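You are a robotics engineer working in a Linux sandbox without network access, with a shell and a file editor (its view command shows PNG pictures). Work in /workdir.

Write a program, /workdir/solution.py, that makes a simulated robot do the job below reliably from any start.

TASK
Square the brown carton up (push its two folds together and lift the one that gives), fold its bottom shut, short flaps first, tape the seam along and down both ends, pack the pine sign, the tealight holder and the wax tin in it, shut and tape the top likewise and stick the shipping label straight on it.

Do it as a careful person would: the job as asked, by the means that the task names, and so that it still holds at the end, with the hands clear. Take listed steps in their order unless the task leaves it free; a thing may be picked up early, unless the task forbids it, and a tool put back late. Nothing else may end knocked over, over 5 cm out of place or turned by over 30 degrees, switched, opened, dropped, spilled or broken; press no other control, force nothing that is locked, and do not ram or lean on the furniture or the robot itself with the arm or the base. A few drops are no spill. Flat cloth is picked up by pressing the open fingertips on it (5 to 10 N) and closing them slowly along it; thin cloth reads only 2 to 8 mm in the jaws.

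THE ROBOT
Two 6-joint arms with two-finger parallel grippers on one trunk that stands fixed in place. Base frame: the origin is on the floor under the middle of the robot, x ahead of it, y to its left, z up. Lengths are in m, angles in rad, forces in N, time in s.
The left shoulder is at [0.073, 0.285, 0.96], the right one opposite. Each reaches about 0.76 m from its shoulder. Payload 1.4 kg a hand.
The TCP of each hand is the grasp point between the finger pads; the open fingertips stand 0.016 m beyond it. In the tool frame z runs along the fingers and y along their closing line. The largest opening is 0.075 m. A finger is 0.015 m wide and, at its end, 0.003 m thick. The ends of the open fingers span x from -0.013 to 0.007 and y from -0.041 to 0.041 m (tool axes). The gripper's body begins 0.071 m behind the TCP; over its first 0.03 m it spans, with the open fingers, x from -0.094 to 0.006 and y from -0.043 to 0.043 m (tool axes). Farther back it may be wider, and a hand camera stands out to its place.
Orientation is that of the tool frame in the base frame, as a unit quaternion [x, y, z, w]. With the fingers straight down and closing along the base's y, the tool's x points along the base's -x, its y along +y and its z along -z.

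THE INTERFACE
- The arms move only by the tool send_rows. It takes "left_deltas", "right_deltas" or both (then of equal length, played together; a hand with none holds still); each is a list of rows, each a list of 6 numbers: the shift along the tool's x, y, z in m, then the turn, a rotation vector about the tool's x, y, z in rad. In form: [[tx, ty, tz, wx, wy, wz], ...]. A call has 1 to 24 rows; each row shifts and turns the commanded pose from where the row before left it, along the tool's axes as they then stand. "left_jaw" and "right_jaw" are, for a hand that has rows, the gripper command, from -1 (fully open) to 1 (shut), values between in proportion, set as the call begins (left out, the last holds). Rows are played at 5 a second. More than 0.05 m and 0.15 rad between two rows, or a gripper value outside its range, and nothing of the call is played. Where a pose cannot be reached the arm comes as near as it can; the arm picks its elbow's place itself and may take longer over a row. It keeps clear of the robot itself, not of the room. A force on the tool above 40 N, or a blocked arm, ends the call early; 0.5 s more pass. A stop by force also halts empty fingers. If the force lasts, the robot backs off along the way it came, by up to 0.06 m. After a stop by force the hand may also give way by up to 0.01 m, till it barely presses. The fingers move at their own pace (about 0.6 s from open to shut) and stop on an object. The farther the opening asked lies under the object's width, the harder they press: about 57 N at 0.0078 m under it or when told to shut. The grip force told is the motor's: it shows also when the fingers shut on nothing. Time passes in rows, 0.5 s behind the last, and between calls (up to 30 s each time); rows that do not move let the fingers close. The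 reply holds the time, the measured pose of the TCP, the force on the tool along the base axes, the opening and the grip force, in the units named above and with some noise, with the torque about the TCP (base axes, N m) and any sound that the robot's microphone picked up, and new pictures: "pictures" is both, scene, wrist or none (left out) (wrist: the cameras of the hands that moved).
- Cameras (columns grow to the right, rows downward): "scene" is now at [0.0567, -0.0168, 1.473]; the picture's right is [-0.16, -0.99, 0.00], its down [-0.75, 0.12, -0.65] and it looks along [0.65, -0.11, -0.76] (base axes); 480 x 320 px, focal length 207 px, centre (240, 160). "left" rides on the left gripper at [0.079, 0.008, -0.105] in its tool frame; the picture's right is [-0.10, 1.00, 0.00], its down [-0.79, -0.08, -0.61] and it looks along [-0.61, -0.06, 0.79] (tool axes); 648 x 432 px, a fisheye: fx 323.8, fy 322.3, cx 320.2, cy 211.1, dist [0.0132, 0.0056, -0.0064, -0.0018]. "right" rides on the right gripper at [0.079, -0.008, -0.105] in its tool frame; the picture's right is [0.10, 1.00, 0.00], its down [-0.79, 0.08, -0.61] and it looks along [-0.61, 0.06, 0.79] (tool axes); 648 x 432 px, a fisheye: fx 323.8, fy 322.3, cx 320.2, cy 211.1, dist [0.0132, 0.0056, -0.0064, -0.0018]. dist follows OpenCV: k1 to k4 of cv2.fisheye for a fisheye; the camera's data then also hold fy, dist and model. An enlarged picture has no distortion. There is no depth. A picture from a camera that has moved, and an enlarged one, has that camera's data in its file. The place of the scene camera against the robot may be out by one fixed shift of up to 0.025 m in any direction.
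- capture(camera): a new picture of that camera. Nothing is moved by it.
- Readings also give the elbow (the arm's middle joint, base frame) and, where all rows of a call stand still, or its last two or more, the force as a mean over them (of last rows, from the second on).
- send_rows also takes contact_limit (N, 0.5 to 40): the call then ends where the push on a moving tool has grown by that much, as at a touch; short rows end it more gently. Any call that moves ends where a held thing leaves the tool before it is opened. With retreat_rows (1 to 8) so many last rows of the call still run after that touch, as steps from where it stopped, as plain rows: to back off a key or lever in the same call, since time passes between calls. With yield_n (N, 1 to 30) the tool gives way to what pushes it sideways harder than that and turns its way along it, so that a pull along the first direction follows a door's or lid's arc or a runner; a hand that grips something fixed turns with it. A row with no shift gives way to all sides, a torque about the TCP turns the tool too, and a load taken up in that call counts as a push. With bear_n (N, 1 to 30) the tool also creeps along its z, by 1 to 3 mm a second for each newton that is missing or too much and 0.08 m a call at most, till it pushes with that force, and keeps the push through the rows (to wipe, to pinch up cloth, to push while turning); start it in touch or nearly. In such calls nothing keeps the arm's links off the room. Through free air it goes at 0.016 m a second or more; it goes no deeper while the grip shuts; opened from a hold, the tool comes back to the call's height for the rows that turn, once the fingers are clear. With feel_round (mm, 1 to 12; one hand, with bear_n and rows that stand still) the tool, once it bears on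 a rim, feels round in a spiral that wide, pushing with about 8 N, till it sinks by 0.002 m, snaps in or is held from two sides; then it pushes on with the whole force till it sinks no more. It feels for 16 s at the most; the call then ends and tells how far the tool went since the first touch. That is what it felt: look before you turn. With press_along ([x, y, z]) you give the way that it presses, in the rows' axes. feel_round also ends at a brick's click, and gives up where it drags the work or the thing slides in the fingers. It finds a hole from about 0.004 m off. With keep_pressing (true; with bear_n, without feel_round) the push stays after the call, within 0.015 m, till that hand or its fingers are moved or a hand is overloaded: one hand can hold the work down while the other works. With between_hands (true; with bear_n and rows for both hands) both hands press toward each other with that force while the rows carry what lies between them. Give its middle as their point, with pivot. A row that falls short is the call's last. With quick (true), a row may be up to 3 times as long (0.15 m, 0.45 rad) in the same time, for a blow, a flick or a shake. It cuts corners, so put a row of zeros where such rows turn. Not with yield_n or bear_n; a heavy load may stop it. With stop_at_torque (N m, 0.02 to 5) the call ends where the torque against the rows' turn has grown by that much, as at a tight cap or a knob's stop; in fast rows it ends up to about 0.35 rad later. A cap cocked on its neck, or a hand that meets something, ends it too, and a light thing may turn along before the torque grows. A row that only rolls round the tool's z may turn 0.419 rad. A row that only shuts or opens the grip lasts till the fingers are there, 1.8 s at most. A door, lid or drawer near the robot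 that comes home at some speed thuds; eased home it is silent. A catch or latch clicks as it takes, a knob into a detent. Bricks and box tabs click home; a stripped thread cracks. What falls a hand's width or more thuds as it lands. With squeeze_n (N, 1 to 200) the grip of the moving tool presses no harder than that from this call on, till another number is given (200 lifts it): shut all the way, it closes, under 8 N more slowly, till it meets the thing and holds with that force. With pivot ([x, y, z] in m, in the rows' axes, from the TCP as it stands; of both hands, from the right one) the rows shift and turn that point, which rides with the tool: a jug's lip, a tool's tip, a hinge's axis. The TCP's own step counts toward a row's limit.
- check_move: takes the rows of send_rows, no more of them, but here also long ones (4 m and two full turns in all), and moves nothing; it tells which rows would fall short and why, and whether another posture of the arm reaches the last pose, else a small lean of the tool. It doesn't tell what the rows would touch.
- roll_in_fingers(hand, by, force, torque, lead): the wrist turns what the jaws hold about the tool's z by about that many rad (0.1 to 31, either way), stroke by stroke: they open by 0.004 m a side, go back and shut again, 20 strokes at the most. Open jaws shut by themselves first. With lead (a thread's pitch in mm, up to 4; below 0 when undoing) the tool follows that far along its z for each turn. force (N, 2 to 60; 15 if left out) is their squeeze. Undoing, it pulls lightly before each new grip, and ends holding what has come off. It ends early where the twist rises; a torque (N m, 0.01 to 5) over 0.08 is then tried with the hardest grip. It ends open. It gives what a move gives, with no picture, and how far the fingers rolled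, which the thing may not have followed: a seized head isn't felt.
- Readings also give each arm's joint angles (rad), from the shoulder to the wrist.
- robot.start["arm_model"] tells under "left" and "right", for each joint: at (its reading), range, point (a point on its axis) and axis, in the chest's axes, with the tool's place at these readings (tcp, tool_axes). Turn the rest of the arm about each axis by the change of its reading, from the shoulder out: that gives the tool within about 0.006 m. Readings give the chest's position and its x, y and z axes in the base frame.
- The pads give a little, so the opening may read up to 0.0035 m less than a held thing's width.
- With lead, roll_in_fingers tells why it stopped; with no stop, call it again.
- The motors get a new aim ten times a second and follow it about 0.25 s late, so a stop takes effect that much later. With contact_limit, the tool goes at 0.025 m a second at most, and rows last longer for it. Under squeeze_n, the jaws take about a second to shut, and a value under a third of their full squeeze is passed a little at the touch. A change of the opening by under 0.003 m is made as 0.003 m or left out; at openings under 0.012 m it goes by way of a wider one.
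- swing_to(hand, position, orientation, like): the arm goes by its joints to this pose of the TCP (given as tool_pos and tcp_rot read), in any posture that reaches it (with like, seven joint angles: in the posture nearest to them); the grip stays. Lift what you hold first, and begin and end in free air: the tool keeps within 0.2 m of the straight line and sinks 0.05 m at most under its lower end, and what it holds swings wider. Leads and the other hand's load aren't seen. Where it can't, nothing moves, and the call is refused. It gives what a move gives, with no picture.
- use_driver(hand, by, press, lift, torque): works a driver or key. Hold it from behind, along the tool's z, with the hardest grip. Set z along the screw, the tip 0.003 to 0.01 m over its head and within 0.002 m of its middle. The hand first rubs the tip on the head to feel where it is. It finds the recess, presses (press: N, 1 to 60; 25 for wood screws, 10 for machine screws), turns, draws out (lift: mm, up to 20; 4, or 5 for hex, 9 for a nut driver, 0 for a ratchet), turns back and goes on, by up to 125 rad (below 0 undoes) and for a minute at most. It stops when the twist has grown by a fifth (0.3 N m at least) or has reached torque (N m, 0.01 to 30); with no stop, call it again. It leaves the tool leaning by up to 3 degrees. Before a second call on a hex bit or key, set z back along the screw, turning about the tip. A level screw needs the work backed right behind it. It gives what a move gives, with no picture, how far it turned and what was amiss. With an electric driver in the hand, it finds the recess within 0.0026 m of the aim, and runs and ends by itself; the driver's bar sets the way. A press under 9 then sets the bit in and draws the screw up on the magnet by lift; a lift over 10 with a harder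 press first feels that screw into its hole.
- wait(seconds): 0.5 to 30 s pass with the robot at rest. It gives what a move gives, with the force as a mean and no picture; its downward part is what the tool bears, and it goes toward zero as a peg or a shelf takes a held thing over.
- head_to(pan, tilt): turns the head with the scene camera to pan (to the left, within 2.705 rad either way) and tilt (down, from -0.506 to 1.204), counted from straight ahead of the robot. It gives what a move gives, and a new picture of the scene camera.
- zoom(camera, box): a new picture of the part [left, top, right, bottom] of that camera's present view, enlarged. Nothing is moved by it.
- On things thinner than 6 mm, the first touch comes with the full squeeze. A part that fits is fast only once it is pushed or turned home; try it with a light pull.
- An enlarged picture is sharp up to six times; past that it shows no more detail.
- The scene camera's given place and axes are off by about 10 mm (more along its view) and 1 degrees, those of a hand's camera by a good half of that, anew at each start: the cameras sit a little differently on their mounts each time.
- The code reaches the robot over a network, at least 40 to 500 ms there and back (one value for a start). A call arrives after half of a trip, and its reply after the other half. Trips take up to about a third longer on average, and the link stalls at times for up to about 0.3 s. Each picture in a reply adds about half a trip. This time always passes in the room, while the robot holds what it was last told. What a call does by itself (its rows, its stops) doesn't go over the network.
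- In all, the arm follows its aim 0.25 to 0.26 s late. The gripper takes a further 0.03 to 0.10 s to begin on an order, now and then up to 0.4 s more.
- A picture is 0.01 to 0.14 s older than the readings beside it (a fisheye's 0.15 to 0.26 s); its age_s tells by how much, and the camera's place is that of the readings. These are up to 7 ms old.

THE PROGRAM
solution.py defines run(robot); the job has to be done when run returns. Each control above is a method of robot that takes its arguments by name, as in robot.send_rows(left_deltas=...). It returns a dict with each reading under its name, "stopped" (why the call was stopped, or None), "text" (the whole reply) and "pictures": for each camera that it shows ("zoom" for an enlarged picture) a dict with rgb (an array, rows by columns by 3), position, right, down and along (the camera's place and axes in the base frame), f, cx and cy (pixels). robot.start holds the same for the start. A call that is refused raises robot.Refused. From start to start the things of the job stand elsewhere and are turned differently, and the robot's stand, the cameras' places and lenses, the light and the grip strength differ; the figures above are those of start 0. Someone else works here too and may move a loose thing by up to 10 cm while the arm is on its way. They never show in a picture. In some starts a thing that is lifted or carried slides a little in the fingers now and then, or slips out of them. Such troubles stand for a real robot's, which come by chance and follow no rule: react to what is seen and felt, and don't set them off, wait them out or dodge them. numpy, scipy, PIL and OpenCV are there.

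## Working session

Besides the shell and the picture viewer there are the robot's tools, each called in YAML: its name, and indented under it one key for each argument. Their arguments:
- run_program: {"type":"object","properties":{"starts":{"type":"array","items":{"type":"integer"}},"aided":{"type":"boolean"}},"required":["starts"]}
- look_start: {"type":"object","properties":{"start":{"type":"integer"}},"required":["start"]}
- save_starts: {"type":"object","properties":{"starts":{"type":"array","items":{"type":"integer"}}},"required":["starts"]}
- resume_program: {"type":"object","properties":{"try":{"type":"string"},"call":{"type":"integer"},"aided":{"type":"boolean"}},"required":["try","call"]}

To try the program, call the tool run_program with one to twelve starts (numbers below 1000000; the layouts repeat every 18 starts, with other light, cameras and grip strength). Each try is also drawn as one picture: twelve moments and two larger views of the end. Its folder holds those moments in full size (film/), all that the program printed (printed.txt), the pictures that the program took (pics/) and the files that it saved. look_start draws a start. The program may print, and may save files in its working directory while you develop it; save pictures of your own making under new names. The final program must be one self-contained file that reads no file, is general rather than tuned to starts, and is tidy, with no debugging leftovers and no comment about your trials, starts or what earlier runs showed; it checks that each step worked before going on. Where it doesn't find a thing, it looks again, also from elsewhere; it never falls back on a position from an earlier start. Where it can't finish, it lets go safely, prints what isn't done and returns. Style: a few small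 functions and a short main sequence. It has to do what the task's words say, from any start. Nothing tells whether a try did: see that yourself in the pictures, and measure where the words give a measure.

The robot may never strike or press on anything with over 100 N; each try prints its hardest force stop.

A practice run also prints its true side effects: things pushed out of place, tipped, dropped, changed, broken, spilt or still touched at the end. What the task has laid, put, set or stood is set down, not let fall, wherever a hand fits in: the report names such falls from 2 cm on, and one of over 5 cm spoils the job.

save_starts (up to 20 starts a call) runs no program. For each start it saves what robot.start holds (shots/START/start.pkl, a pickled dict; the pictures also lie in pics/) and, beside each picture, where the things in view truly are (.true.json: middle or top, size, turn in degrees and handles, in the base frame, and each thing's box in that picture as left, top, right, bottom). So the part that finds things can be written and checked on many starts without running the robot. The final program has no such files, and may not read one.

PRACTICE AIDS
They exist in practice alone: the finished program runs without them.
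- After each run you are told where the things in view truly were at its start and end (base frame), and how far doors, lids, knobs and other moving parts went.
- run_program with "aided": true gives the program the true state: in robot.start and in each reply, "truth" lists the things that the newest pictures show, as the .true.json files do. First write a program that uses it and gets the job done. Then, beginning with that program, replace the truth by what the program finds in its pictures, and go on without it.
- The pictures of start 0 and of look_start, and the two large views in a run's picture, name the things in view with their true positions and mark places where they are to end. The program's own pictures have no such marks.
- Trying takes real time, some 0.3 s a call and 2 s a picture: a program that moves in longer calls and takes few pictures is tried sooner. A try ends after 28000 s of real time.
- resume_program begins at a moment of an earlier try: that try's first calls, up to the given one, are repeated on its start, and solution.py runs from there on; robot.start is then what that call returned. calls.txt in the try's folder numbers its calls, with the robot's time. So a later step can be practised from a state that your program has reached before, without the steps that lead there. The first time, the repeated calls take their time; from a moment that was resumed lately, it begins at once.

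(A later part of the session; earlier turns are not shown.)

run_program:
  starts: [2024,2025,2026,2027,2028,2029,2030,2031,2032,2033,2034,2035]

```text
start 2024: the program ran to its end; ended at 1416 s after 664 calls; force stops 0; side effects: none; picture: runs/253_start2024/film.png
truly, at the start (base frame, m): pine sign middle [0.448, -0.312, 0.764], turned 33.0 degrees; brown carton inside top [0.312, 0.089, 0.818], turned -88.0 degrees; tealight holder middle [0.552, -0.39, 0.775], turned 27.0 degrees; wax tin middle [0.467, -0.44, 0.769], turned 31.0 degrees; shipping label middle [0.481, 0.473, 0.83], turned -90.0 degrees; brown carton left bottom flap middle [0.271, 0.118, 0.748], turned to 0.0 degrees (shut 90.0, open 0.0); brown carton front bottom flap middle [0.268, 0.088, 0.742], turned to 0.0 degrees (shut 90.0, open 0.0); brown carton left wall middle [0.356, 0.121, 0.748], turned to 2.0 degrees (shut 90.0, open 0.0); brown carton back bottom flap middle [0.274, -0.062, 0.751], turned to 0.0 degrees (shut 90.0, open 0.0); red work board middle [0.483, -0.373, 0.747], turned 31.0 degrees; brown carton left top flap middle [0.441, 0.124, 0.748], turned to 0.0 degrees (shut 90.0, open 0.0); brown carton back wall middle [0.363, -0.059, 0.751], turned to 178.0 degrees (shut 90.0, open 0.0); brown carton front top flap middle [0.446, 0.094, 0.742], turned to 0.0 degrees (shut 90.0, open 0.0); brown carton right bottom flap middle [0.279, -0.092, 0.744], turned to -0.0 degrees (shut 90.0, open 0.0); brown carton right wall middle [0.364, -0.089, 0.744], turned to 2.0 degrees (shut 90.0, open 0.0); brown carton back top flap middle [0.451, -0.055, 0.751], turned to 0.0 degrees (shut 90.0, open 0.0)
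truly, at the end (base frame, m): brown carton middle [0.457, 0.013, 0.792], turned -98.0 degrees; pine sign middle [0.419, 0.04, 0.757], turned 81.0 degrees; brown carton inside top [0.381, 0.024, 0.748], turned -98.0 degrees; tealight holder middle [0.333, 0.023, 0.766], turned 170.0 degrees; wax tin middle [0.408, 0.017, 0.78], turned 154.0 degrees; shipping label middle [0.354, 0.021, 0.845], turned 171.0 degrees; black work board middle [0.416, 0.402, 0.747], turned -90.0 degrees; red tape gun middle [0.412, 0.336, 0.784], turned 0.0 degrees; label feeder middle [0.507, 0.473, 0.792], turned -90.0 degrees; red work board middle [0.483, -0.373, 0.747], turned 30.0 degrees; brown carton left wall middle [0.396, 0.131, 0.792], turned to 91.4 degrees (shut 90.0, open 0.0)
truly, parts that move: brown carton left bottom flap turns from 90 (shut) to 0 (open) degrees: 0 at the start, -44.4 to 172 on the way, 89.7 at the end; brown carton front bottom flap turns from 90 (shut) to 0 (open) degrees: 0 at the start, -0.6 to 90.7 on the way, 90.1 at the end; brown carton left wall turns from 90 (shut) to 0 (open) degrees: 2 at the start, 2 to 135 on the way, 91.4 at the end; brown carton back bottom flap turns from 90 (shut) to 0 (open) degrees: 0 at the start, -7.8 to 90.5 on the way, 90 at the end; brown carton left top flap turns from 90 (shut) to 0 (open) degrees: 0 at the start, -69.6 to 162.4 on the way, 95.5 at the end; brown carton back wall turns from 90 (shut) to 0 (open) degrees: 178 at the start, 45 to 178 on the way, 88.6 at the end; brown carton front top flap turns from 90 (shut) to 0 (open) degrees: 0 at the start, -1.8 to 90.8 on the way, 90.8 at the end; brown carton right bottom flap turns from 90 (shut) to 0 (open) degrees: -0 at the start, -44.1 to 172 on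 the way, 89.9 at the end
The carton is packed, taped and labelled.

start 2025: the program ran to its end; ended at 1171 s after 666 calls; force stops 0; side effects: none; picture: runs/253_start2025/film.png
truly, at the start (base frame, m): pine sign middle [0.41, -0.355, 0.764], turned 16.0 degrees; brown carton inside top [0.332, -0.01, 0.818], turned -88.0 degrees; tealight holder middle [0.489, -0.459, 0.775], turned 10.0 degrees; wax tin middle [0.394, -0.484, 0.769], turned 14.0 degrees; shipping label middle [0.566, 0.392, 0.83], turned -89.0 degrees; brown carton left bottom flap middle [0.29, 0.019, 0.748], turned to 0.0 degrees (shut 90.0, open 0.0); brown carton back bottom flap middle [0.293, -0.161, 0.751], turned to 0.0 degrees (shut 90.0, open 0.0); brown carton back wall middle [0.381, -0.158, 0.751], turned to 178.0 degrees (shut 90.0, open 0.0); brown carton front bottom flap middle [0.288, -0.012, 0.742], turned to 0.0 degrees (shut 90.0, open 0.0); brown carton left wall middle [0.375, 0.022, 0.748], turned to 2.0 degrees (shut 90.0, open 0.0); brown carton back top flap middle [0.47, -0.155, 0.751], turned to 0.0 degrees (shut 90.0, open 0.0); brown carton left top flap middle [0.46, 0.024, 0.748], turned to 0.0 degrees (shut 90.0, open 0.0); brown carton front top flap middle [0.465, -0.006, 0.742], turned to 0.0 degrees (shut 90.0, open 0.0); red work board middle [0.428, -0.423, 0.747], turned 14.0 degrees; red tape gun middle [0.496, 0.252, 0.784], turned 1.0 degrees; carton leaflet middle [0.68, -0.112, 0.873], turned -88.0 degrees
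truly, at the end (base frame, m): brown carton middle [0.448, -0.01, 0.792], turned -118.0 degrees; pine sign middle [0.409, 0.011, 0.757], turned 60.0 degrees; wax tin middle [0.406, 0.01, 0.78], turned 120.0 degrees; shipping label middle [0.353, 0.031, 0.845], turned 152.0 degrees; red work board middle [0.428, -0.423, 0.747], turned 14.0 degrees; black work board middle [0.502, 0.319, 0.747], turned -89.0 degrees; label feeder middle [0.592, 0.393, 0.792], turned -89.0 degrees; red tape gun middle [0.503, 0.257, 0.784], turned 1.0 degrees
truly, parts that move: brown carton left bottom flap turns from 90 (shut) to 0 (open) degrees: 0 at the start, -44.5 to 172 on the way, 89.7 at the end; brown carton back bottom flap turns from 90 (shut) to 0 (open) degrees: 0 at the start, -8.6 to 90.5 on the way, 90 at the end; brown carton back wall turns from 90 (shut) to 0 (open) degrees: 178 at the start, 45 to 178 on the way, 88.4 at the end; brown carton front bottom flap turns from 90 (shut) to 0 (open) degrees: 0 at the start, 0 to 90.6 on the way, 90 at the end; brown carton left wall turns from 90 (shut) to 0 (open) degrees: 2 at the start, 2 to 135 on the way, 91.6 at the end; brown carton back top flap turns from 90 (shut) to 0 (open) degrees: 0 at the start, -1.7 to 90.7 on the way, 90.3 at the end; brown carton left top flap turns from 90 (shut) to 0 (open) degrees: 0 at the start, -69.6 to 172 on the way, 93 at the end; brown carton front top flap turns from 90 (shut) to 0 (open) degrees: 0 at the start, -3.6 to 90.6 on the way, 90.6 at the end
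Trouble packing the tealight holder: the fingers have come down on the tealight holder
The carton is packed, taped and labelled.

start 2026: the program ran to its end; ended at 1263 s after 637 calls; force stops 0; side effects: none; picture: runs/253_start2026/film.png
truly, at the start (base frame, m): pine sign middle [0.325, -0.369, 0.764], turned 123.0 degrees; brown carton inside top [0.357, 0.189, 0.818], turned -96.0 degrees; tealight holder middle [0.402, -0.265, 0.775], turned 117.0 degrees; wax tin middle [0.452, -0.349, 0.769], turned 121.0 degrees; shipping label middle [0.493, 0.548, 0.83], turned -93.0 degrees; brown carton front bottom flap middle [0.313, 0.194, 0.742], turned to 0.0 degrees (shut 90.0, open 0.0); brown carton left bottom flap middle [0.32, 0.223, 0.748], turned to 0.0 degrees (shut 90.0, open 0.0); brown carton right bottom flap middle [0.298, 0.014, 0.744], turned to -0.0 degrees (shut 90.0, open 0.0); brown carton back bottom flap middle [0.297, 0.045, 0.751], turned to 0.0 degrees (shut 90.0, open 0.0); brown carton back wall middle [0.386, 0.035, 0.751], turned to 178.0 degrees (shut 90.0, open 0.0); brown carton left wall middle [0.405, 0.214, 0.748], turned to 2.0 degrees (shut 90.0, open 0.0); brown carton back top flap middle [0.474, 0.026, 0.751], turned to 0.0 degrees (shut 90.0, open 0.0); brown carton left top flap middle [0.489, 0.205, 0.748], turned to 0.0 degrees (shut 90.0, open 0.0); brown carton front top flap middle [0.49, 0.175, 0.742], turned to 0.0 degrees (shut 90.0, open 0.0); red work board middle [0.385, -0.334, 0.747], turned 121.0 degrees; red tape gun middle [0.414, 0.412, 0.784], turned -3.0 degrees
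truly, at the end (base frame, m): brown carton middle [0.451, 0.015, 0.792], turned -100.0 degrees; pine sign middle [0.405, 0.022, 0.757], turned -102.0 degrees; brown carton inside top [0.375, 0.029, 0.748], turned -100.0 degrees; tealight holder middle [0.339, 0.034, 0.764], turned -102.0 degrees; wax tin middle [0.406, 0.023, 0.78], turned -117.0 degrees; shipping label middle [0.35, 0.029, 0.845], turned 170.0 degrees; red tape gun middle [0.416, 0.414, 0.784], turned -3.0 degrees; black work board middle [0.425, 0.48, 0.747], turned -93.0 degrees; red work board middle [0.385, -0.334, 0.747], turned 121.0 degrees; label feeder middle [0.519, 0.547, 0.792], turned -93.0 degrees; brown carton left wall middle [0.395, 0.136, 0.792], turned to 92.1 degrees (shut 90.0, open 0.0)
truly, parts that move: brown carton front bottom flap turns from 90 (shut) to 0 (open) degrees: 0 at the start, -1.5 to 90.4 on the way, 90 at the end; brown carton left bottom flap turns from 90 (shut) to 0 (open) degrees: 0 at the start, -44.6 to 172 on the way, 89.7 at the end; brown carton right bottom flap turns from 90 (shut) to 0 (open) degrees: -0 at the start, -43.4 to 171.7 on the way, 89.7 at the end; brown carton back bottom flap turns from 90 (shut) to 0 (open) degrees: 0 at the start, -5.4 to 90.5 on the way, 90 at the end; brown carton back wall turns from 90 (shut) to 0 (open) degrees: 178 at the start, 45 to 178 on the way, 87.9 at the end; brown carton left wall turns from 90 (shut) to 0 (open) degrees: 2 at the start, 2 to 135 on the way, 92.1 at the end; brown carton back top flap turns from 90 (shut) to 0 (open) degrees: 0 at the start, -0.8 to 90.4 on the way, 90.2 at the end; brown carton left top flap turns from 90 (shut) to 0 (open) degrees: 0 at the start, -70 to 154.8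 on the way, 91.3 at the end
The carton is packed, taped and labelled.

start 2027: the program ran to its end; ended at 1306 s after 670 calls; force stops 0; side effects: none; picture: runs/253_start2027/film.png
truly, at the start (base frame, m): pine sign middle [0.487, -0.344, 0.764], turned -94.0 degrees; brown carton inside top [0.356, 0.029, 0.818], turned -97.0 degrees; tealight holder middle [0.362, -0.38, 0.775], turned -100.0 degrees; wax tin middle [0.373, -0.283, 0.769], turned -96.0 degrees; shipping label middle [0.54, 0.426, 0.83], turned -86.0 degrees; brown carton left bottom flap middle [0.319, 0.064, 0.748], turned to 0.0 degrees (shut 90.0, open 0.0); brown carton front bottom flap middle [0.312, 0.035, 0.742], turned to 0.0 degrees (shut 90.0, open 0.0); brown carton left wall middle [0.404, 0.054, 0.748], turned to 2.0 degrees (shut 90.0, open 0.0); brown carton back bottom flap middle [0.294, -0.114, 0.751], turned to 0.0 degrees (shut 90.0, open 0.0); brown carton back wall middle [0.382, -0.125, 0.751], turned to 178.0 degrees (shut 90.0, open 0.0); brown carton left top flap middle [0.488, 0.044, 0.748], turned to 0.0 degrees (shut 90.0, open 0.0); brown carton front top flap middle [0.488, 0.013, 0.742], turned to 0.0 degrees (shut 90.0, open 0.0); brown carton back top flap middle [0.47, -0.135, 0.751], turned to 0.0 degrees (shut 90.0, open 0.0); red work board middle [0.418, -0.336, 0.747], turned -96.0 degrees; red tape gun middle [0.479, 0.281, 0.784], turned 4.0 degrees; black work board middle [0.481, 0.349, 0.747], turned -86.0 degrees
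truly, at the end (base frame, m): brown carton middle [0.455, -0.008, 0.792], turned -121.0 degrees; brown carton inside top [0.389, 0.031, 0.748], turned -121.0 degrees; shipping label middle [0.347, 0.039, 0.845], turned 149.0 degrees; red work board middle [0.418, -0.336, 0.747], turned -96.0 degrees; black work board middle [0.481, 0.349, 0.747], turned -86.0 degrees; label feeder middle [0.566, 0.428, 0.792], turned -86.0 degrees; red tape gun middle [0.484, 0.282, 0.784], turned 5.0 degrees
truly, parts that move: brown carton left bottom flap turns from 90 (shut) to 0 (open) degrees: 0 at the start, -45.2 to 172 on the way, 89.7 at the end; brown carton front bottom flap turns from 90 (shut) to 0 (open) degrees: 0 at the start, -1 to 90.5 on the way, 90 at the end; brown carton left wall turns from 90 (shut) to 0 (open) degrees: 2 at the start, 2 to 135 on the way, 88 at the end; brown carton back bottom flap turns from 90 (shut) to 0 (open) degrees: 0 at the start, -9.4 to 90.6 on the way, 90 at the end; brown carton back wall turns from 90 (shut) to 0 (open) degrees: 178 at the start, 45 to 178 on the way, 92 at the end; brown carton left top flap turns from 90 (shut) to 0 (open) degrees: 0 at the start, -69.6 to 172 on the way, 93.6 at the end; brown carton front top flap turns from 90 (shut) to 0 (open) degrees: 0 at the start, -2.6 to 90.5 on the way, 90.5 at the end; brown carton back top flap turns from 90 (shut) to 0 (open) degrees: 0 at the start, 0 to 90.6 on the way, 90.3 at the end
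The carton is packed, taped and labelled.

start 2028: the program ran to its end; ended at 1211 s after 637 calls; force stops 0; side effects: none; picture: runs/253_start2028/film.png
truly, at the start (base frame, m): pine sign middle [0.435, -0.473, 0.764], turned 84.0 degrees; brown carton inside top [0.381, -0.048, 0.818], turned -86.0 degrees; tealight holder middle [0.56, -0.44, 0.775], turned 78.0 degrees; wax tin middle [0.548, -0.537, 0.769], turned 82.0 degrees; shipping label middle [0.562, 0.39, 0.83], turned -100.0 degrees; brown carton left bottom flap middle [0.338, -0.02, 0.748], turned to 0.0 degrees (shut 90.0, open 0.0); brown carton front bottom flap middle [0.337, -0.051, 0.742], turned to 0.0 degrees (shut 90.0, open 0.0); brown carton left wall middle [0.423, -0.014, 0.748], turned to 2.0 degrees (shut 90.0, open 0.0); brown carton left top flap middle [0.508, -0.008, 0.748], turned to 0.0 degrees (shut 90.0, open 0.0); brown carton back bottom flap middle [0.347, -0.2, 0.751], turned to 0.0 degrees (shut 90.0, open 0.0); brown carton front top flap middle [0.514, -0.038, 0.742], turned to 0.0 degrees (shut 90.0, open 0.0); brown carton back wall middle [0.436, -0.194, 0.751], turned to 178.0 degrees (shut 90.0, open 0.0); brown carton right bottom flap middle [0.353, -0.23, 0.744], turned to -0.0 degrees (shut 90.0, open 0.0); red tape gun middle [0.468, 0.264, 0.784], turned -10.0 degrees; red work board middle [0.504, -0.483, 0.747], turned 82.0 degrees; brown carton back top flap middle [0.524, -0.188, 0.751], turned to 0.0 degrees (shut 90.0, open 0.0)
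truly, at the end (base frame, m): brown carton middle [0.453, 0.021, 0.792], turned -99.0 degrees; brown carton inside top [0.377, 0.034, 0.748], turned -99.0 degrees; shipping label middle [0.351, 0.031, 0.845], turned 170.0 degrees; red work board middle [0.504, -0.483, 0.747], turned 82.0 degrees; black work board middle [0.486, 0.33, 0.747], turned -100.0 degrees; red tape gun middle [0.474, 0.267, 0.784], turned -10.0 degrees; label feeder middle [0.588, 0.385, 0.792], turned -100.0 degrees; brown carton left wall middle [0.394, 0.138, 0.792], turned to 88.8 degrees (shut 90.0, open 0.0)
truly, parts that move: brown carton left bottom flap turns from 90 (shut) to 0 (open) degrees: 0 at the start, -44.7 to 172 on the way, 89.7 at the end; brown carton front bottom flap turns from 90 (shut) to 0 (open) degrees: 0 at the start, -0.5 to 90.8 on the way, 90.1 at the end; brown carton left wall turns from 90 (shut) to 0 (open) degrees: 2 at the start, 2 to 135 on the way, 88.8 at the end; brown carton left top flap turns from 90 (shut) to 0 (open) degrees: 0 at the start, -70 to 172 on the way, 95 at the end; brown carton back bottom flap turns from 90 (shut) to 0 (open) degrees: 0 at the start, -9.1 to 90.6 on the way, 90 at the end; brown carton front top flap turns from 90 (shut) to 0 (open) degrees: 0 at the start, -3.1 to 90.6 on the way, 90.6 at the end; brown carton back wall turns from 90 (shut) to 0 (open) degrees: 178 at the start, 45 to 178 on the way, 91.2 at the end; brown carton right bottom flap turns from 90 (shut) to 0 (open) degrees: -0 at the start, -43.6 to 172 on the way, 90 at the end
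The carton is packed, taped and labelled.

start 2029: the program ran to its end; ended at 1251 s after 678 calls; force stops 0; side effects: none; picture: runs/253_start2029/film.png
truly, at the start (base frame, m): pine sign middle [0.571, -0.465, 0.764], turned -73.0 degrees; brown carton inside top [0.408, 0.0, 0.818], turned -80.0 degrees; tealight holder middle [0.469, -0.545, 0.775], turned -79.0 degrees; wax tin middle [0.443, -0.451, 0.769], turned -75.0 degrees; shipping label middle [0.629, 0.382, 0.83], turned -92.0 degrees; brown carton left bottom flap middle [0.363, 0.023, 0.748], turned to 0.0 degrees (shut 90.0, open 0.0); brown carton front bottom flap middle [0.365, -0.008, 0.742], turned to 0.0 degrees (shut 90.0, open 0.0); brown carton left wall middle [0.447, 0.037, 0.748], turned to 2.0 degrees (shut 90.0, open 0.0); brown carton back bottom flap middle [0.391, -0.155, 0.751], turned to 0.0 degrees (shut 90.0, open 0.0); brown carton left top flap middle [0.531, 0.052, 0.748], turned to 0.0 degrees (shut 90.0, open 0.0); brown carton front top flap middle [0.54, 0.023, 0.742], turned to 0.0 degrees (shut 90.0, open 0.0); brown carton right bottom flap middle [0.4, -0.184, 0.744], turned to -0.0 degrees (shut 90.0, open 0.0); brown carton back wall middle [0.478, -0.14, 0.751], turned to 178.0 degrees (shut 90.0, open 0.0); red work board middle [0.504, -0.484, 0.747], turned -75.0 degrees; red tape gun middle [0.553, 0.245, 0.784], turned -2.0 degrees; brown carton back top flap middle [0.566, -0.125, 0.751], turned to 0.0 degrees (shut 90.0, open 0.0)
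truly, at the end (base frame, m): brown carton middle [0.472, 0.021, 0.792], turned -100.0 degrees; wax tin middle [0.425, 0.024, 0.78], turned 52.0 degrees; shipping label middle [0.37, 0.023, 0.845], turned 168.0 degrees; red work board middle [0.504, -0.484, 0.747], turned -75.0 degrees
truly, parts that move: brown carton left bottom flap turns from 90 (shut) to 0 (open) degrees: 0 at the start, -45.2 to 172 on the way, 89.7 at the end; brown carton front bottom flap turns from 90 (shut) to 0 (open) degrees: 0 at the start, 0 to 90.5 on the way, 90 at the end; brown carton left wall turns from 90 (shut) to 0 (open) degrees: 2 at the start, 2 to 135 on the way, 87.8 at the end; brown carton back bottom flap turns from 90 (shut) to 0 (open) degrees: 0 at the start, -12.1 to 90.5 on the way, 90 at the end; brown carton left top flap turns from 90 (shut) to 0 (open) degrees: 0 at the start, -69.6 to 172 on the way, 93.1 at the end; brown carton front top flap turns from 90 (shut) to 0 (open) degrees: 0 at the start, -2.5 to 90.4 on the way, 90.4 at the end; brown carton right bottom flap turns from 90 (shut) to 0 (open) degrees: -0 at the start, -44 to 172 on the way, 89.7 at the end; brown carton back wall turns from 90 (shut) to 0 (open) degrees: 178 at the start, 45 to 178 on the way, 92.2 at the end
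Trouble packing the pine sign: the fingers have come down on the pine sign
The carton is packed, taped and labelled.

start 2030: the program ran to its end; ended at 1150 s after 624 calls; force stops 0; side effects: none; picture: runs/253_start2030/film.png
truly, at the start (base frame, m): pine sign middle [0.267, -0.421, 0.764], turned 57.0 degrees; brown carton inside top [0.285, -0.005, 0.818], turned -90.0 degrees; tealight holder middle [0.394, -0.45, 0.775], turned 51.0 degrees; wax tin middle [0.337, -0.53, 0.769], turned 55.0 degrees; shipping label middle [0.405, 0.357, 0.83], turned -90.0 degrees; brown carton left bottom flap middle [0.245, 0.025, 0.748], turned to 0.0 degrees (shut 90.0, open 0.0); brown carton left wall middle [0.33, 0.025, 0.748], turned to 2.0 degrees (shut 90.0, open 0.0); brown carton front bottom flap middle [0.241, -0.005, 0.742], turned to 0.0 degrees (shut 90.0, open 0.0); brown carton back wall middle [0.33, -0.155, 0.751], turned to 178.0 degrees (shut 90.0, open 0.0); brown carton back bottom flap middle [0.241, -0.155, 0.751], turned to 0.0 degrees (shut 90.0, open 0.0); brown carton left top flap middle [0.415, 0.025, 0.748], turned to 0.0 degrees (shut 90.0, open 0.0); brown carton front top flap middle [0.419, -0.005, 0.742], turned to 0.0 degrees (shut 90.0, open 0.0); red tape gun middle [0.334, 0.217, 0.784], turned 0.0 degrees; brown carton back top flap middle [0.419, -0.155, 0.751], turned to 0.0 degrees (shut 90.0, open 0.0); red work board middle [0.324, -0.462, 0.747], turned 55.0 degrees; black work board middle [0.34, 0.285, 0.747], turned -90.0 degrees
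truly, at the end (base frame, m): brown carton middle [0.423, -0.055, 0.792], turned -121.0 degrees; pine sign middle [0.386, -0.031, 0.757], turned 60.0 degrees; brown carton inside top [0.358, -0.016, 0.748], turned -121.0 degrees; tealight holder middle [0.325, 0.003, 0.764], turned 147.0 degrees; wax tin middle [0.385, -0.031, 0.78], turned 164.0 degrees; shipping label middle [0.33, -0.006, 0.845], turned 150.0 degrees; red work board middle [0.325, -0.463, 0.747], turned 55.0 degrees; label feeder middle [0.431, 0.357, 0.792], turned -90.0 degrees; black work board middle [0.34, 0.285, 0.747], turned -90.0 degrees; red tape gun middle [0.336, 0.216, 0.784], turned 2.0 degrees; scrap tray middle [0.358, 0.81, 0.752], turned -90.0 degrees; brown carton right wall middle [0.302, -0.108, 0.792], turned to 89.2 degrees (shut 90.0, open 0.0)
truly, parts that move: brown carton left bottom flap turns from 90 (shut) to 0 (open) degrees: 0 at the start, -45.1 to 172 on the way, 89.7 at the end; brown carton left wall turns from 90 (shut) to 0 (open) degrees: 2 at the start, 2 to 135 on the way, 89.2 at the end; brown carton front bottom flap turns from 90 (shut) to 0 (open) degrees: 0 at the start, -1.5 to 90.7 on the way, 90 at the end; brown carton back wall turns from 90 (shut) to 0 (open) degrees: 178 at the start, 45 to 178 on the way, 90.8 at the end; brown carton back bottom flap turns from 90 (shut) to 0 (open) degrees: 0 at the start, -9.5 to 90.6 on the way, 90 at the end; brown carton left top flap turns from 90 (shut) to 0 (open) degrees: 0 at the start, -69.7 to 172 on the way, 94.9 at the end; brown carton front top flap turns from 90 (shut) to 0 (open) degrees: 0 at the start, -3.4 to 90.6 on the way, 90.6 at the end; brown carton back top flap turns from 90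 (shut) to 0 (open) degrees: 0 at the start, 0 to 90.7 on the way, 90.5 at the end
The carton is packed, taped and labelled.

start 2031: the program ran to its end; ended at 1441 s after 638 calls; force stops 0; side effects: none; picture: runs/253_start2031/film.png
truly, at the start (base frame, m): brown carton middle [0.305, -0.014, 0.742], turned -92.0 degrees; pine sign middle [0.346, -0.431, 0.764], turned 2.0 degrees; brown carton inside top [0.26, -0.012, 0.818], turned -92.0 degrees; tealight holder middle [0.395, -0.552, 0.775], turned -4.0 degrees; wax tin middle [0.297, -0.551, 0.769], turned 0.0 degrees; shipping label middle [0.419, 0.342, 0.83], turned -89.0 degrees; label feeder middle [0.445, 0.342, 0.792], turned -89.0 degrees; black work board middle [0.356, 0.268, 0.747], turned -89.0 degrees; brown carton right bottom flap middle [0.213, -0.191, 0.744], turned to -0.0 degrees (shut 90.0, open 0.0); red tape gun middle [0.351, 0.2, 0.784], turned 1.0 degrees; brown carton back wall middle [0.299, -0.164, 0.751], turned to 178.0 degrees (shut 90.0, open 0.0); brown carton back bottom flap middle [0.211, -0.16, 0.751], turned to 0.0 degrees (shut 90.0, open 0.0); brown carton back top flap middle [0.388, -0.167, 0.751], turned to 0.0 degrees (shut 90.0, open 0.0); red work board middle [0.345, -0.501, 0.747], turned 0.0 degrees; brown carton front bottom flap middle [0.216, -0.01, 0.742], turned to 0.0 degrees (shut 90.0, open 0.0); carton leaflet middle [0.574, -0.141, 0.873], turned -92.0 degrees
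truly, at the end (base frame, m): brown carton middle [0.407, -0.066, 0.792], turned -120.0 degrees; pine sign middle [0.369, -0.048, 0.757], turned 58.0 degrees; brown carton inside top [0.341, -0.028, 0.748], turned -120.0 degrees; tealight holder middle [0.309, -0.011, 0.764], turned 149.0 degrees; wax tin middle [0.368, -0.047, 0.78], turned 104.0 degrees; shipping label middle [0.312, -0.014, 0.845], turned 150.0 degrees; red work board middle [0.345, -0.501, 0.747], turned 0.0 degrees; label feeder middle [0.445, 0.342, 0.792], turned -89.0 degrees; black work board middle [0.356, 0.268, 0.747], turned -89.0 degrees; scrap tray middle [0.358, 0.76, 0.752], turned -90.0 degrees; red tape gun middle [0.35, 0.203, 0.784], turned 1.0 degrees; brown carton right wall middle [0.288, -0.118, 0.792], turned to 91.2 degrees (shut 90.0, open 0.0); brown carton right top flap middle [0.307, -0.087, 0.831], turned to 102.2 degrees (shut 90.0, open 0.0)
truly, parts that move: brown carton right bottom flap turns from 90 (shut) to 0 (open) degrees: -0 at the start, -44.3 to 172 on the way, 89.9 at the end; brown carton back wall turns from 90 (shut) to 0 (open) degrees: 178 at the start, 45 to 178 on the way, 88.8 at the end; brown carton back bottom flap turns from 90 (shut) to 0 (open) degrees: 0 at the start, -9.5 to 90.5 on the way, 90 at the end; brown carton back top flap turns from 90 (shut) to 0 (open) degrees: 0 at the start, -0.3 to 90.7 on the way, 90.5 at the end; brown carton front bottom flap turns from 90 (shut) to 0 (open) degrees: 0 at the start, 0 to 90.8 on the way, 90 at the end; brown carton front top flap turns from 90 (shut) to 0 (open) degrees: 0 at the start, -2.9 to 90.9 on the way, 90.8 at the end; brown carton left top flap turns from 90 (shut) to 0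 (open) degrees: 0 at the start, -69.7 to 172 on the way, 99.7 at the end; brown carton left wall turns from 90 (shut) to 0 (open) degrees: 2 at the start, 2 to 135 on the way, 91.2 at the end
The carton is packed, taped and labelled.

start 2032: the program ran to its end; ended at 1372 s after 653 calls; force stops 0; side effects: none; picture: runs/253_start2032/film.png
truly, at the start (base frame, m): pine sign middle [0.4, -0.382, 0.764], turned 99.0 degrees; brown carton inside top [0.244, 0.075, 0.818], turned -77.0 degrees; tealight holder middle [0.513, -0.317, 0.775], turned 93.0 degrees; wax tin middle [0.525, -0.414, 0.769], turned 97.0 degrees; shipping label middle [0.441, 0.447, 0.83], turned -85.0 degrees; brown carton left wall middle [0.28, 0.115, 0.748], turned to 2.0 degrees (shut 90.0, open 0.0); brown carton left top flap middle [0.363, 0.134, 0.748], turned to 0.0 degrees (shut 90.0, open 0.0); brown carton front top flap middle [0.373, 0.106, 0.742], turned to 0.0 degrees (shut 90.0, open 0.0); brown carton left bottom flap middle [0.197, 0.095, 0.748], turned to 0.0 degrees (shut 90.0, open 0.0); brown carton front bottom flap middle [0.201, 0.065, 0.742], turned to 0.0 degrees (shut 90.0, open 0.0); brown carton back wall middle [0.322, -0.06, 0.751], turned to 178.0 degrees (shut 90.0, open 0.0); brown carton back top flap middle [0.408, -0.04, 0.751], turned to 0.0 degrees (shut 90.0, open 0.0); brown carton back bottom flap middle [0.235, -0.081, 0.751], turned to 0.0 degrees (shut 90.0, open 0.0); red tape gun middle [0.382, 0.302, 0.784], turned 5.0 degrees; carton leaflet middle [0.578, -0.021, 0.873], turned -90.0 degrees; black work board middle [0.382, 0.37, 0.747], turned -85.0 degrees
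truly, at the end (base frame, m): brown carton middle [0.401, -0.003, 0.792], turned -118.0 degrees; pine sign middle [0.362, 0.02, 0.757], turned -118.0 degrees; brown carton inside top [0.333, 0.033, 0.748], turned -118.0 degrees; tealight holder middle [0.302, 0.051, 0.764], turned -118.0 degrees; wax tin middle [0.363, 0.02, 0.78], turned -118.0 degrees; shipping label middle [0.304, 0.036, 0.845], turned 151.0 degrees; black work board middle [0.383, 0.37, 0.747], turned -85.0 degrees; label feeder middle [0.467, 0.449, 0.792], turned -85.0 degrees; red tape gun middle [0.384, 0.303, 0.784], turned 5.0 degrees; red work board middle [0.469, -0.373, 0.747], turned 97.0 degrees; brown carton left wall middle [0.383, 0.129, 0.792], turned to 90.9 degrees (shut 90.0, open 0.0)
truly, parts that move: brown carton left wall turns from 90 (shut) to 0 (open) degrees: 2 at the start, 2 to 135 on the way, 90.9 at the end; brown carton left top flap turns from 90 (shut) to 0 (open) degrees: 0 at the start, -69.8 to 172 on the way, 94.4 at the end; brown carton front top flap turns from 90 (shut) to 0 (open) degrees: 0 at the start, -1.9 to 90.8 on the way, 90.7 at the end; brown carton left bottom flap turns from 90 (shut) to 0 (open) degrees: 0 at the start, -44.2 to 172 on the way, 89.7 at the end; brown carton front bottom flap turns from 90 (shut) to 0 (open) degrees: 0 at the start, 0 to 90.5 on the way, 90 at the end; brown carton back wall turns from 90 (shut) to 0 (open) degrees: 178 at the start, 45 to 178 on the way, 89.1 at the end; brown carton back top flap turns from 90 (shut) to 0 (open) degrees: 0 at the start, -0.7 to 90.6 on the way, 90.3 at the end; brown carton back bottom flap turns from 90 (shut) to 0 (open) degrees: 0 at the start, -6.7 to 90.5 on the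 way, 90 at the end
The carton is packed, taped and labelled.

start 2033: the program ran to its end; ended at 1276 s after 626 calls; force stops 0; side effects: none; picture: runs/253_start2033/film.png
truly, at the start (base frame, m): pine sign middle [0.493, -0.445, 0.764], turned -91.0 degrees; brown carton inside top [0.297, 0.006, 0.818], turned -79.0 degrees; tealight holder middle [0.371, -0.49, 0.775], turned -97.0 degrees; wax tin middle [0.376, -0.392, 0.769], turned -93.0 degrees; shipping label middle [0.464, 0.365, 0.83], turned -91.0 degrees; brown carton left bottom flap middle [0.252, 0.028, 0.748], turned to 0.0 degrees (shut 90.0, open 0.0); brown carton front bottom flap middle [0.254, -0.002, 0.742], turned to 0.0 degrees (shut 90.0, open 0.0); brown carton left wall middle [0.335, 0.045, 0.748], turned to 2.0 degrees (shut 90.0, open 0.0); brown carton left top flap middle [0.418, 0.061, 0.748], turned to 0.0 degrees (shut 90.0, open 0.0); brown carton front top flap middle [0.428, 0.032, 0.742], turned to 0.0 degrees (shut 90.0, open 0.0); brown carton back bottom flap middle [0.283, -0.149, 0.751], turned to 0.0 degrees (shut 90.0, open 0.0); brown carton back wall middle [0.37, -0.132, 0.751], turned to 178.0 degrees (shut 90.0, open 0.0); brown carton right bottom flap middle [0.292, -0.178, 0.744], turned to -0.0 degrees (shut 90.0, open 0.0); brown carton right wall middle [0.376, -0.162, 0.744], turned to 2.0 degrees (shut 90.0, open 0.0); red tape gun middle [0.39, 0.226, 0.784], turned -1.0 degrees; red work board middle [0.424, -0.442, 0.747], turned -93.0 degrees
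truly, at the end (base frame, m): brown carton middle [0.454, -0.013, 0.792], turned -98.0 degrees; pine sign middle [0.407, -0.009, 0.757], turned 82.0 degrees; brown carton inside top [0.378, -0.003, 0.748], turned -98.0 degrees; tealight holder middle [0.343, 0.001, 0.764], turned -10.0 degrees; wax tin middle [0.41, -0.003, 0.78], turned 36.0 degrees; shipping label middle [0.344, 0.0, 0.845], turned 172.0 degrees; red work board middle [0.424, -0.442, 0.747], turned -93.0 degrees; black work board middle [0.398, 0.294, 0.747], turned -91.0 degrees; label feeder middle [0.491, 0.364, 0.792], turned -91.0 degrees; red tape gun middle [0.391, 0.228, 0.784], turned -1.0 degrees; scrap tray middle [0.408, 0.81, 0.752], turned -90.0 degrees
truly, parts that move: brown carton left bottom flap turns from 90 (shut) to 0 (open) degrees: 0 at the start, -43.8 to 172 on the way, 89.7 at the end; brown carton front bottom flap turns from 90 (shut) to 0 (open) degrees: 0 at the start, 0 to 90.5 on the way, 90 at the end; brown carton left wall turns from 90 (shut) to 0 (open) degrees: 2 at the start, 2 to 135 on the way, 91.8 at the end; brown carton left top flap turns from 90 (shut) to 0 (open) degrees: 0 at the start, -69.9 to 172 on the way, 93 at the end; brown carton front top flap turns from 90 (shut) to 0 (open) degrees: 0 at the start, -2 to 90.5 on the way, 90.5 at the end; brown carton back bottom flap turns from 90 (shut) to 0 (open) degrees: 0 at the start, -7.7 to 90.5 on the way, 90 at the end; brown carton back wall turns from 90 (shut) to 0 (open) degrees: 178 at the start, 45 to 178 on the way, 88.2 at the end; brown carton right bottom flap turns from 90 (shut) to 0 (open) degrees: -0 at the start, -43.2 to 172 on the way, 89.9 at the end
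The carton is packed, taped and labelled.

start 2034: the program ran to its end; ended at 1319 s after 716 calls; force stops 0; side effects: none; picture: runs/253_start2034/film.png
truly, at the start (base frame, m): pine sign middle [0.582, -0.487, 0.764], turned -94.0 degrees; brown carton inside top [0.386, -0.092, 0.818], turned -93.0 degrees; tealight holder middle [0.458, -0.525, 0.775], turned -100.0 degrees; wax tin middle [0.468, -0.427, 0.769], turned -96.0 degrees; shipping label middle [0.628, 0.351, 0.83], turned -87.0 degrees; brown carton left bottom flap middle [0.347, -0.06, 0.748], turned to 0.0 degrees (shut 90.0, open 0.0); brown carton front bottom flap middle [0.341, -0.09, 0.742], turned to 0.0 degrees (shut 90.0, open 0.0); brown carton left wall middle [0.432, -0.064, 0.748], turned to 2.0 degrees (shut 90.0, open 0.0); brown carton left top flap middle [0.516, -0.068, 0.748], turned to 0.0 degrees (shut 90.0, open 0.0); brown carton back bottom flap middle [0.334, -0.239, 0.751], turned to 0.0 degrees (shut 90.0, open 0.0); brown carton right bottom flap middle [0.337, -0.27, 0.744], turned to -0.0 degrees (shut 90.0, open 0.0); brown carton back wall middle [0.423, -0.244, 0.751], turned to 178.0 degrees (shut 90.0, open 0.0); red work board middle [0.513, -0.48, 0.747], turned -96.0 degrees; red tape gun middle [0.562, 0.208, 0.784], turned 3.0 degrees; brown carton back top flap middle [0.512, -0.248, 0.751], turned to 0.0 degrees (shut 90.0, open 0.0); black work board middle [0.566, 0.276, 0.747], turned -87.0 degrees
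truly, at the end (base frame, m): brown carton middle [0.455, -0.01, 0.792], turned -99.0 degrees; pine sign middle [0.413, -0.003, 0.757], turned -100.0 degrees; tealight holder middle [0.343, 0.01, 0.764], turned -9.0 degrees; shipping label middle [0.352, 0.0, 0.845], turned 170.0 degrees; red work board middle [0.513, -0.48, 0.747], turned -96.0 degrees
truly, parts that move: brown carton left bottom flap turns from 90 (shut) to 0 (open) degrees: 0 at the start, -44.2 to 172 on the way, 89.7 at the end; brown carton front bottom flap turns from 90 (shut) to 0 (open) degrees: 0 at the start, -4.1 to 90.5 on the way, 90 at the end; brown carton left wall turns from 90 (shut) to 0 (open) degrees: 2 at the start, 2 to 135 on the way, 92.2 at the end; brown carton left top flap turns from 90 (shut) to 0 (open) degrees: 0 at the start, -69.3 to 172 on the way, 93.2 at the end; brown carton back bottom flap turns from 90 (shut) to 0 (open) degrees: 0 at the start, -10 to 90.4 on the way, 90.1 at the end; brown carton right bottom flap turns from 90 (shut) to 0 (open) degrees: -0 at the start, -44.2 to 172 on the way, 89.7 at the end; brown carton back wall turns from 90 (shut) to 0 (open) degrees: 178 at the start, 45 to 178 on the way, 87.8 at the end; brown carton back top flap turns from 90 (shut) to 0 (open) degrees: 0 at the start, -0.4 to 90.4 on the way, 90.1 at the end
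Trouble shutting and taping the bottom: the far flap is not between the fingers
The carton is packed, taped and labelled.

start 2035: the program ran to its end; ended at 1485 s after 639 calls; force stops 0; side effects: none; picture: runs/253_start2035/film.png
truly, at the start (base frame, m): brown carton middle [0.43, 0.045, 0.742], turned -90.0 degrees; pine sign middle [0.591, -0.479, 0.764], turned -143.0 degrees; brown carton inside top [0.385, 0.045, 0.818], turned -90.0 degrees; tealight holder middle [0.481, -0.409, 0.775], turned -149.0 degrees; wax tin middle [0.562, -0.354, 0.769], turned -145.0 degrees; shipping label middle [0.505, 0.407, 0.83], turned -90.0 degrees; black work board middle [0.44, 0.335, 0.747], turned -90.0 degrees; red tape gun middle [0.434, 0.267, 0.784], turned 0.0 degrees; label feeder middle [0.531, 0.407, 0.792], turned -90.0 degrees; red work board middle [0.551, -0.422, 0.747], turned -145.0 degrees; brown carton left bottom flap middle [0.345, 0.075, 0.748], turned to 0.0 degrees (shut 90.0, open 0.0); brown carton left wall middle [0.43, 0.075, 0.748], turned to 2.0 degrees (shut 90.0, open 0.0); brown carton front bottom flap middle [0.341, 0.045, 0.742], turned to 0.0 degrees (shut 90.0, open 0.0)
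truly, at the end (base frame, m): brown carton middle [0.46, 0.022, 0.792], turned -99.0 degrees; brown carton inside top [0.384, 0.034, 0.748], turned -99.0 degrees; shipping label middle [0.362, 0.028, 0.845], turned 170.0 degrees; black work board middle [0.44, 0.335, 0.747], turned -90.0 degrees; label feeder middle [0.531, 0.407, 0.792], turned -90.0 degrees; red tape gun middle [0.432, 0.266, 0.784], turned 0.0 degrees; red work board middle [0.551, -0.422, 0.747], turned -145.0 degrees; brown carton left wall middle [0.401, 0.141, 0.792], turned to 90.8 degrees (shut 90.0, open 0.0)
truly, parts that move: brown carton left bottom flap turns from 90 (shut) to 0 (open) degrees: 0 at the start, -43.9 to 172 on the way, 89.7 at the end; brown carton left wall turns from 90 (shut) to 0 (open) degrees: 2 at the start, 2 to 135 on the way, 90.8 at the end; brown carton front bottom flap turns from 90 (shut) to 0 (open) degrees: 0 at the start, 0 to 90.8 on the way, 90 at the end; brown carton left top flap turns from 90 (shut) to 0 (open) degrees: 0 at the start, -69.6 to 172 on the way, 95.1 at the end; brown carton back bottom flap turns from 90 (shut) to 0 (open) degrees: 0 at the start, -12.1 to 90.8 on the way, 90.1 at the end; brown carton front top flap turns from 90 (shut) to 0 (open) degrees: 0 at the start, -2.1 to 90.8 on the way, 90.7 at the end; brown carton back wall turns from 90 (shut) to 0 (open) degrees: 178 at the start, 45 to 178 on the way, 89.2 at the end; brown carton right bottom flap turns from 90 (shut) to 0 (open) degrees: -0 at the start, -44.1 to 172 on the way, 89.7 at the end
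The carton is packed, taped and labelled.
```

```bash
cd /workdir && cat dev/last.py; python3 dev/last.py 253 1 3 520
```

```text
import sys,glob,cv2,numpy as np
run=sys.argv[1]; back=[int(k) for k in sys.argv[2].split(',')]; cols=int(sys.argv[3]); w=int(sys.argv[4]); ims=[]
for d in sorted(glob.glob('/workdir/runs/%s_start*'%run)):
    if len(sys.argv)>5 and d.split('start')[1] not in sys.argv[5:]: continue
    fs=sorted(glob.glob(d+'/pics/*zoom.png'))
    for k in back:
        i=cv2.imread(fs[-k]); s=w/max(i.shape[1],i.shape[0]*1.5); i=cv2.resize(i,None,fx=s,fy=s,interpolation=cv2.INTER_AREA)
        t=np.zeros((w*2//3+1,w+1,3),np.uint8); t[:i.shape[0],:i.shape[1]]=i
        cv2.putText(t,d.split('start')[1],(4,16),0,0.55,(0,255,255),2); ims.append(t)
ims+=[ims[0]*0]*(-len(ims)%cols)
cv2.imwrite('/workdir/pics/a.png',np.vstack([np.hstack(ims[i:i+cols]) for i in range(0,len(ims),cols)]))
```

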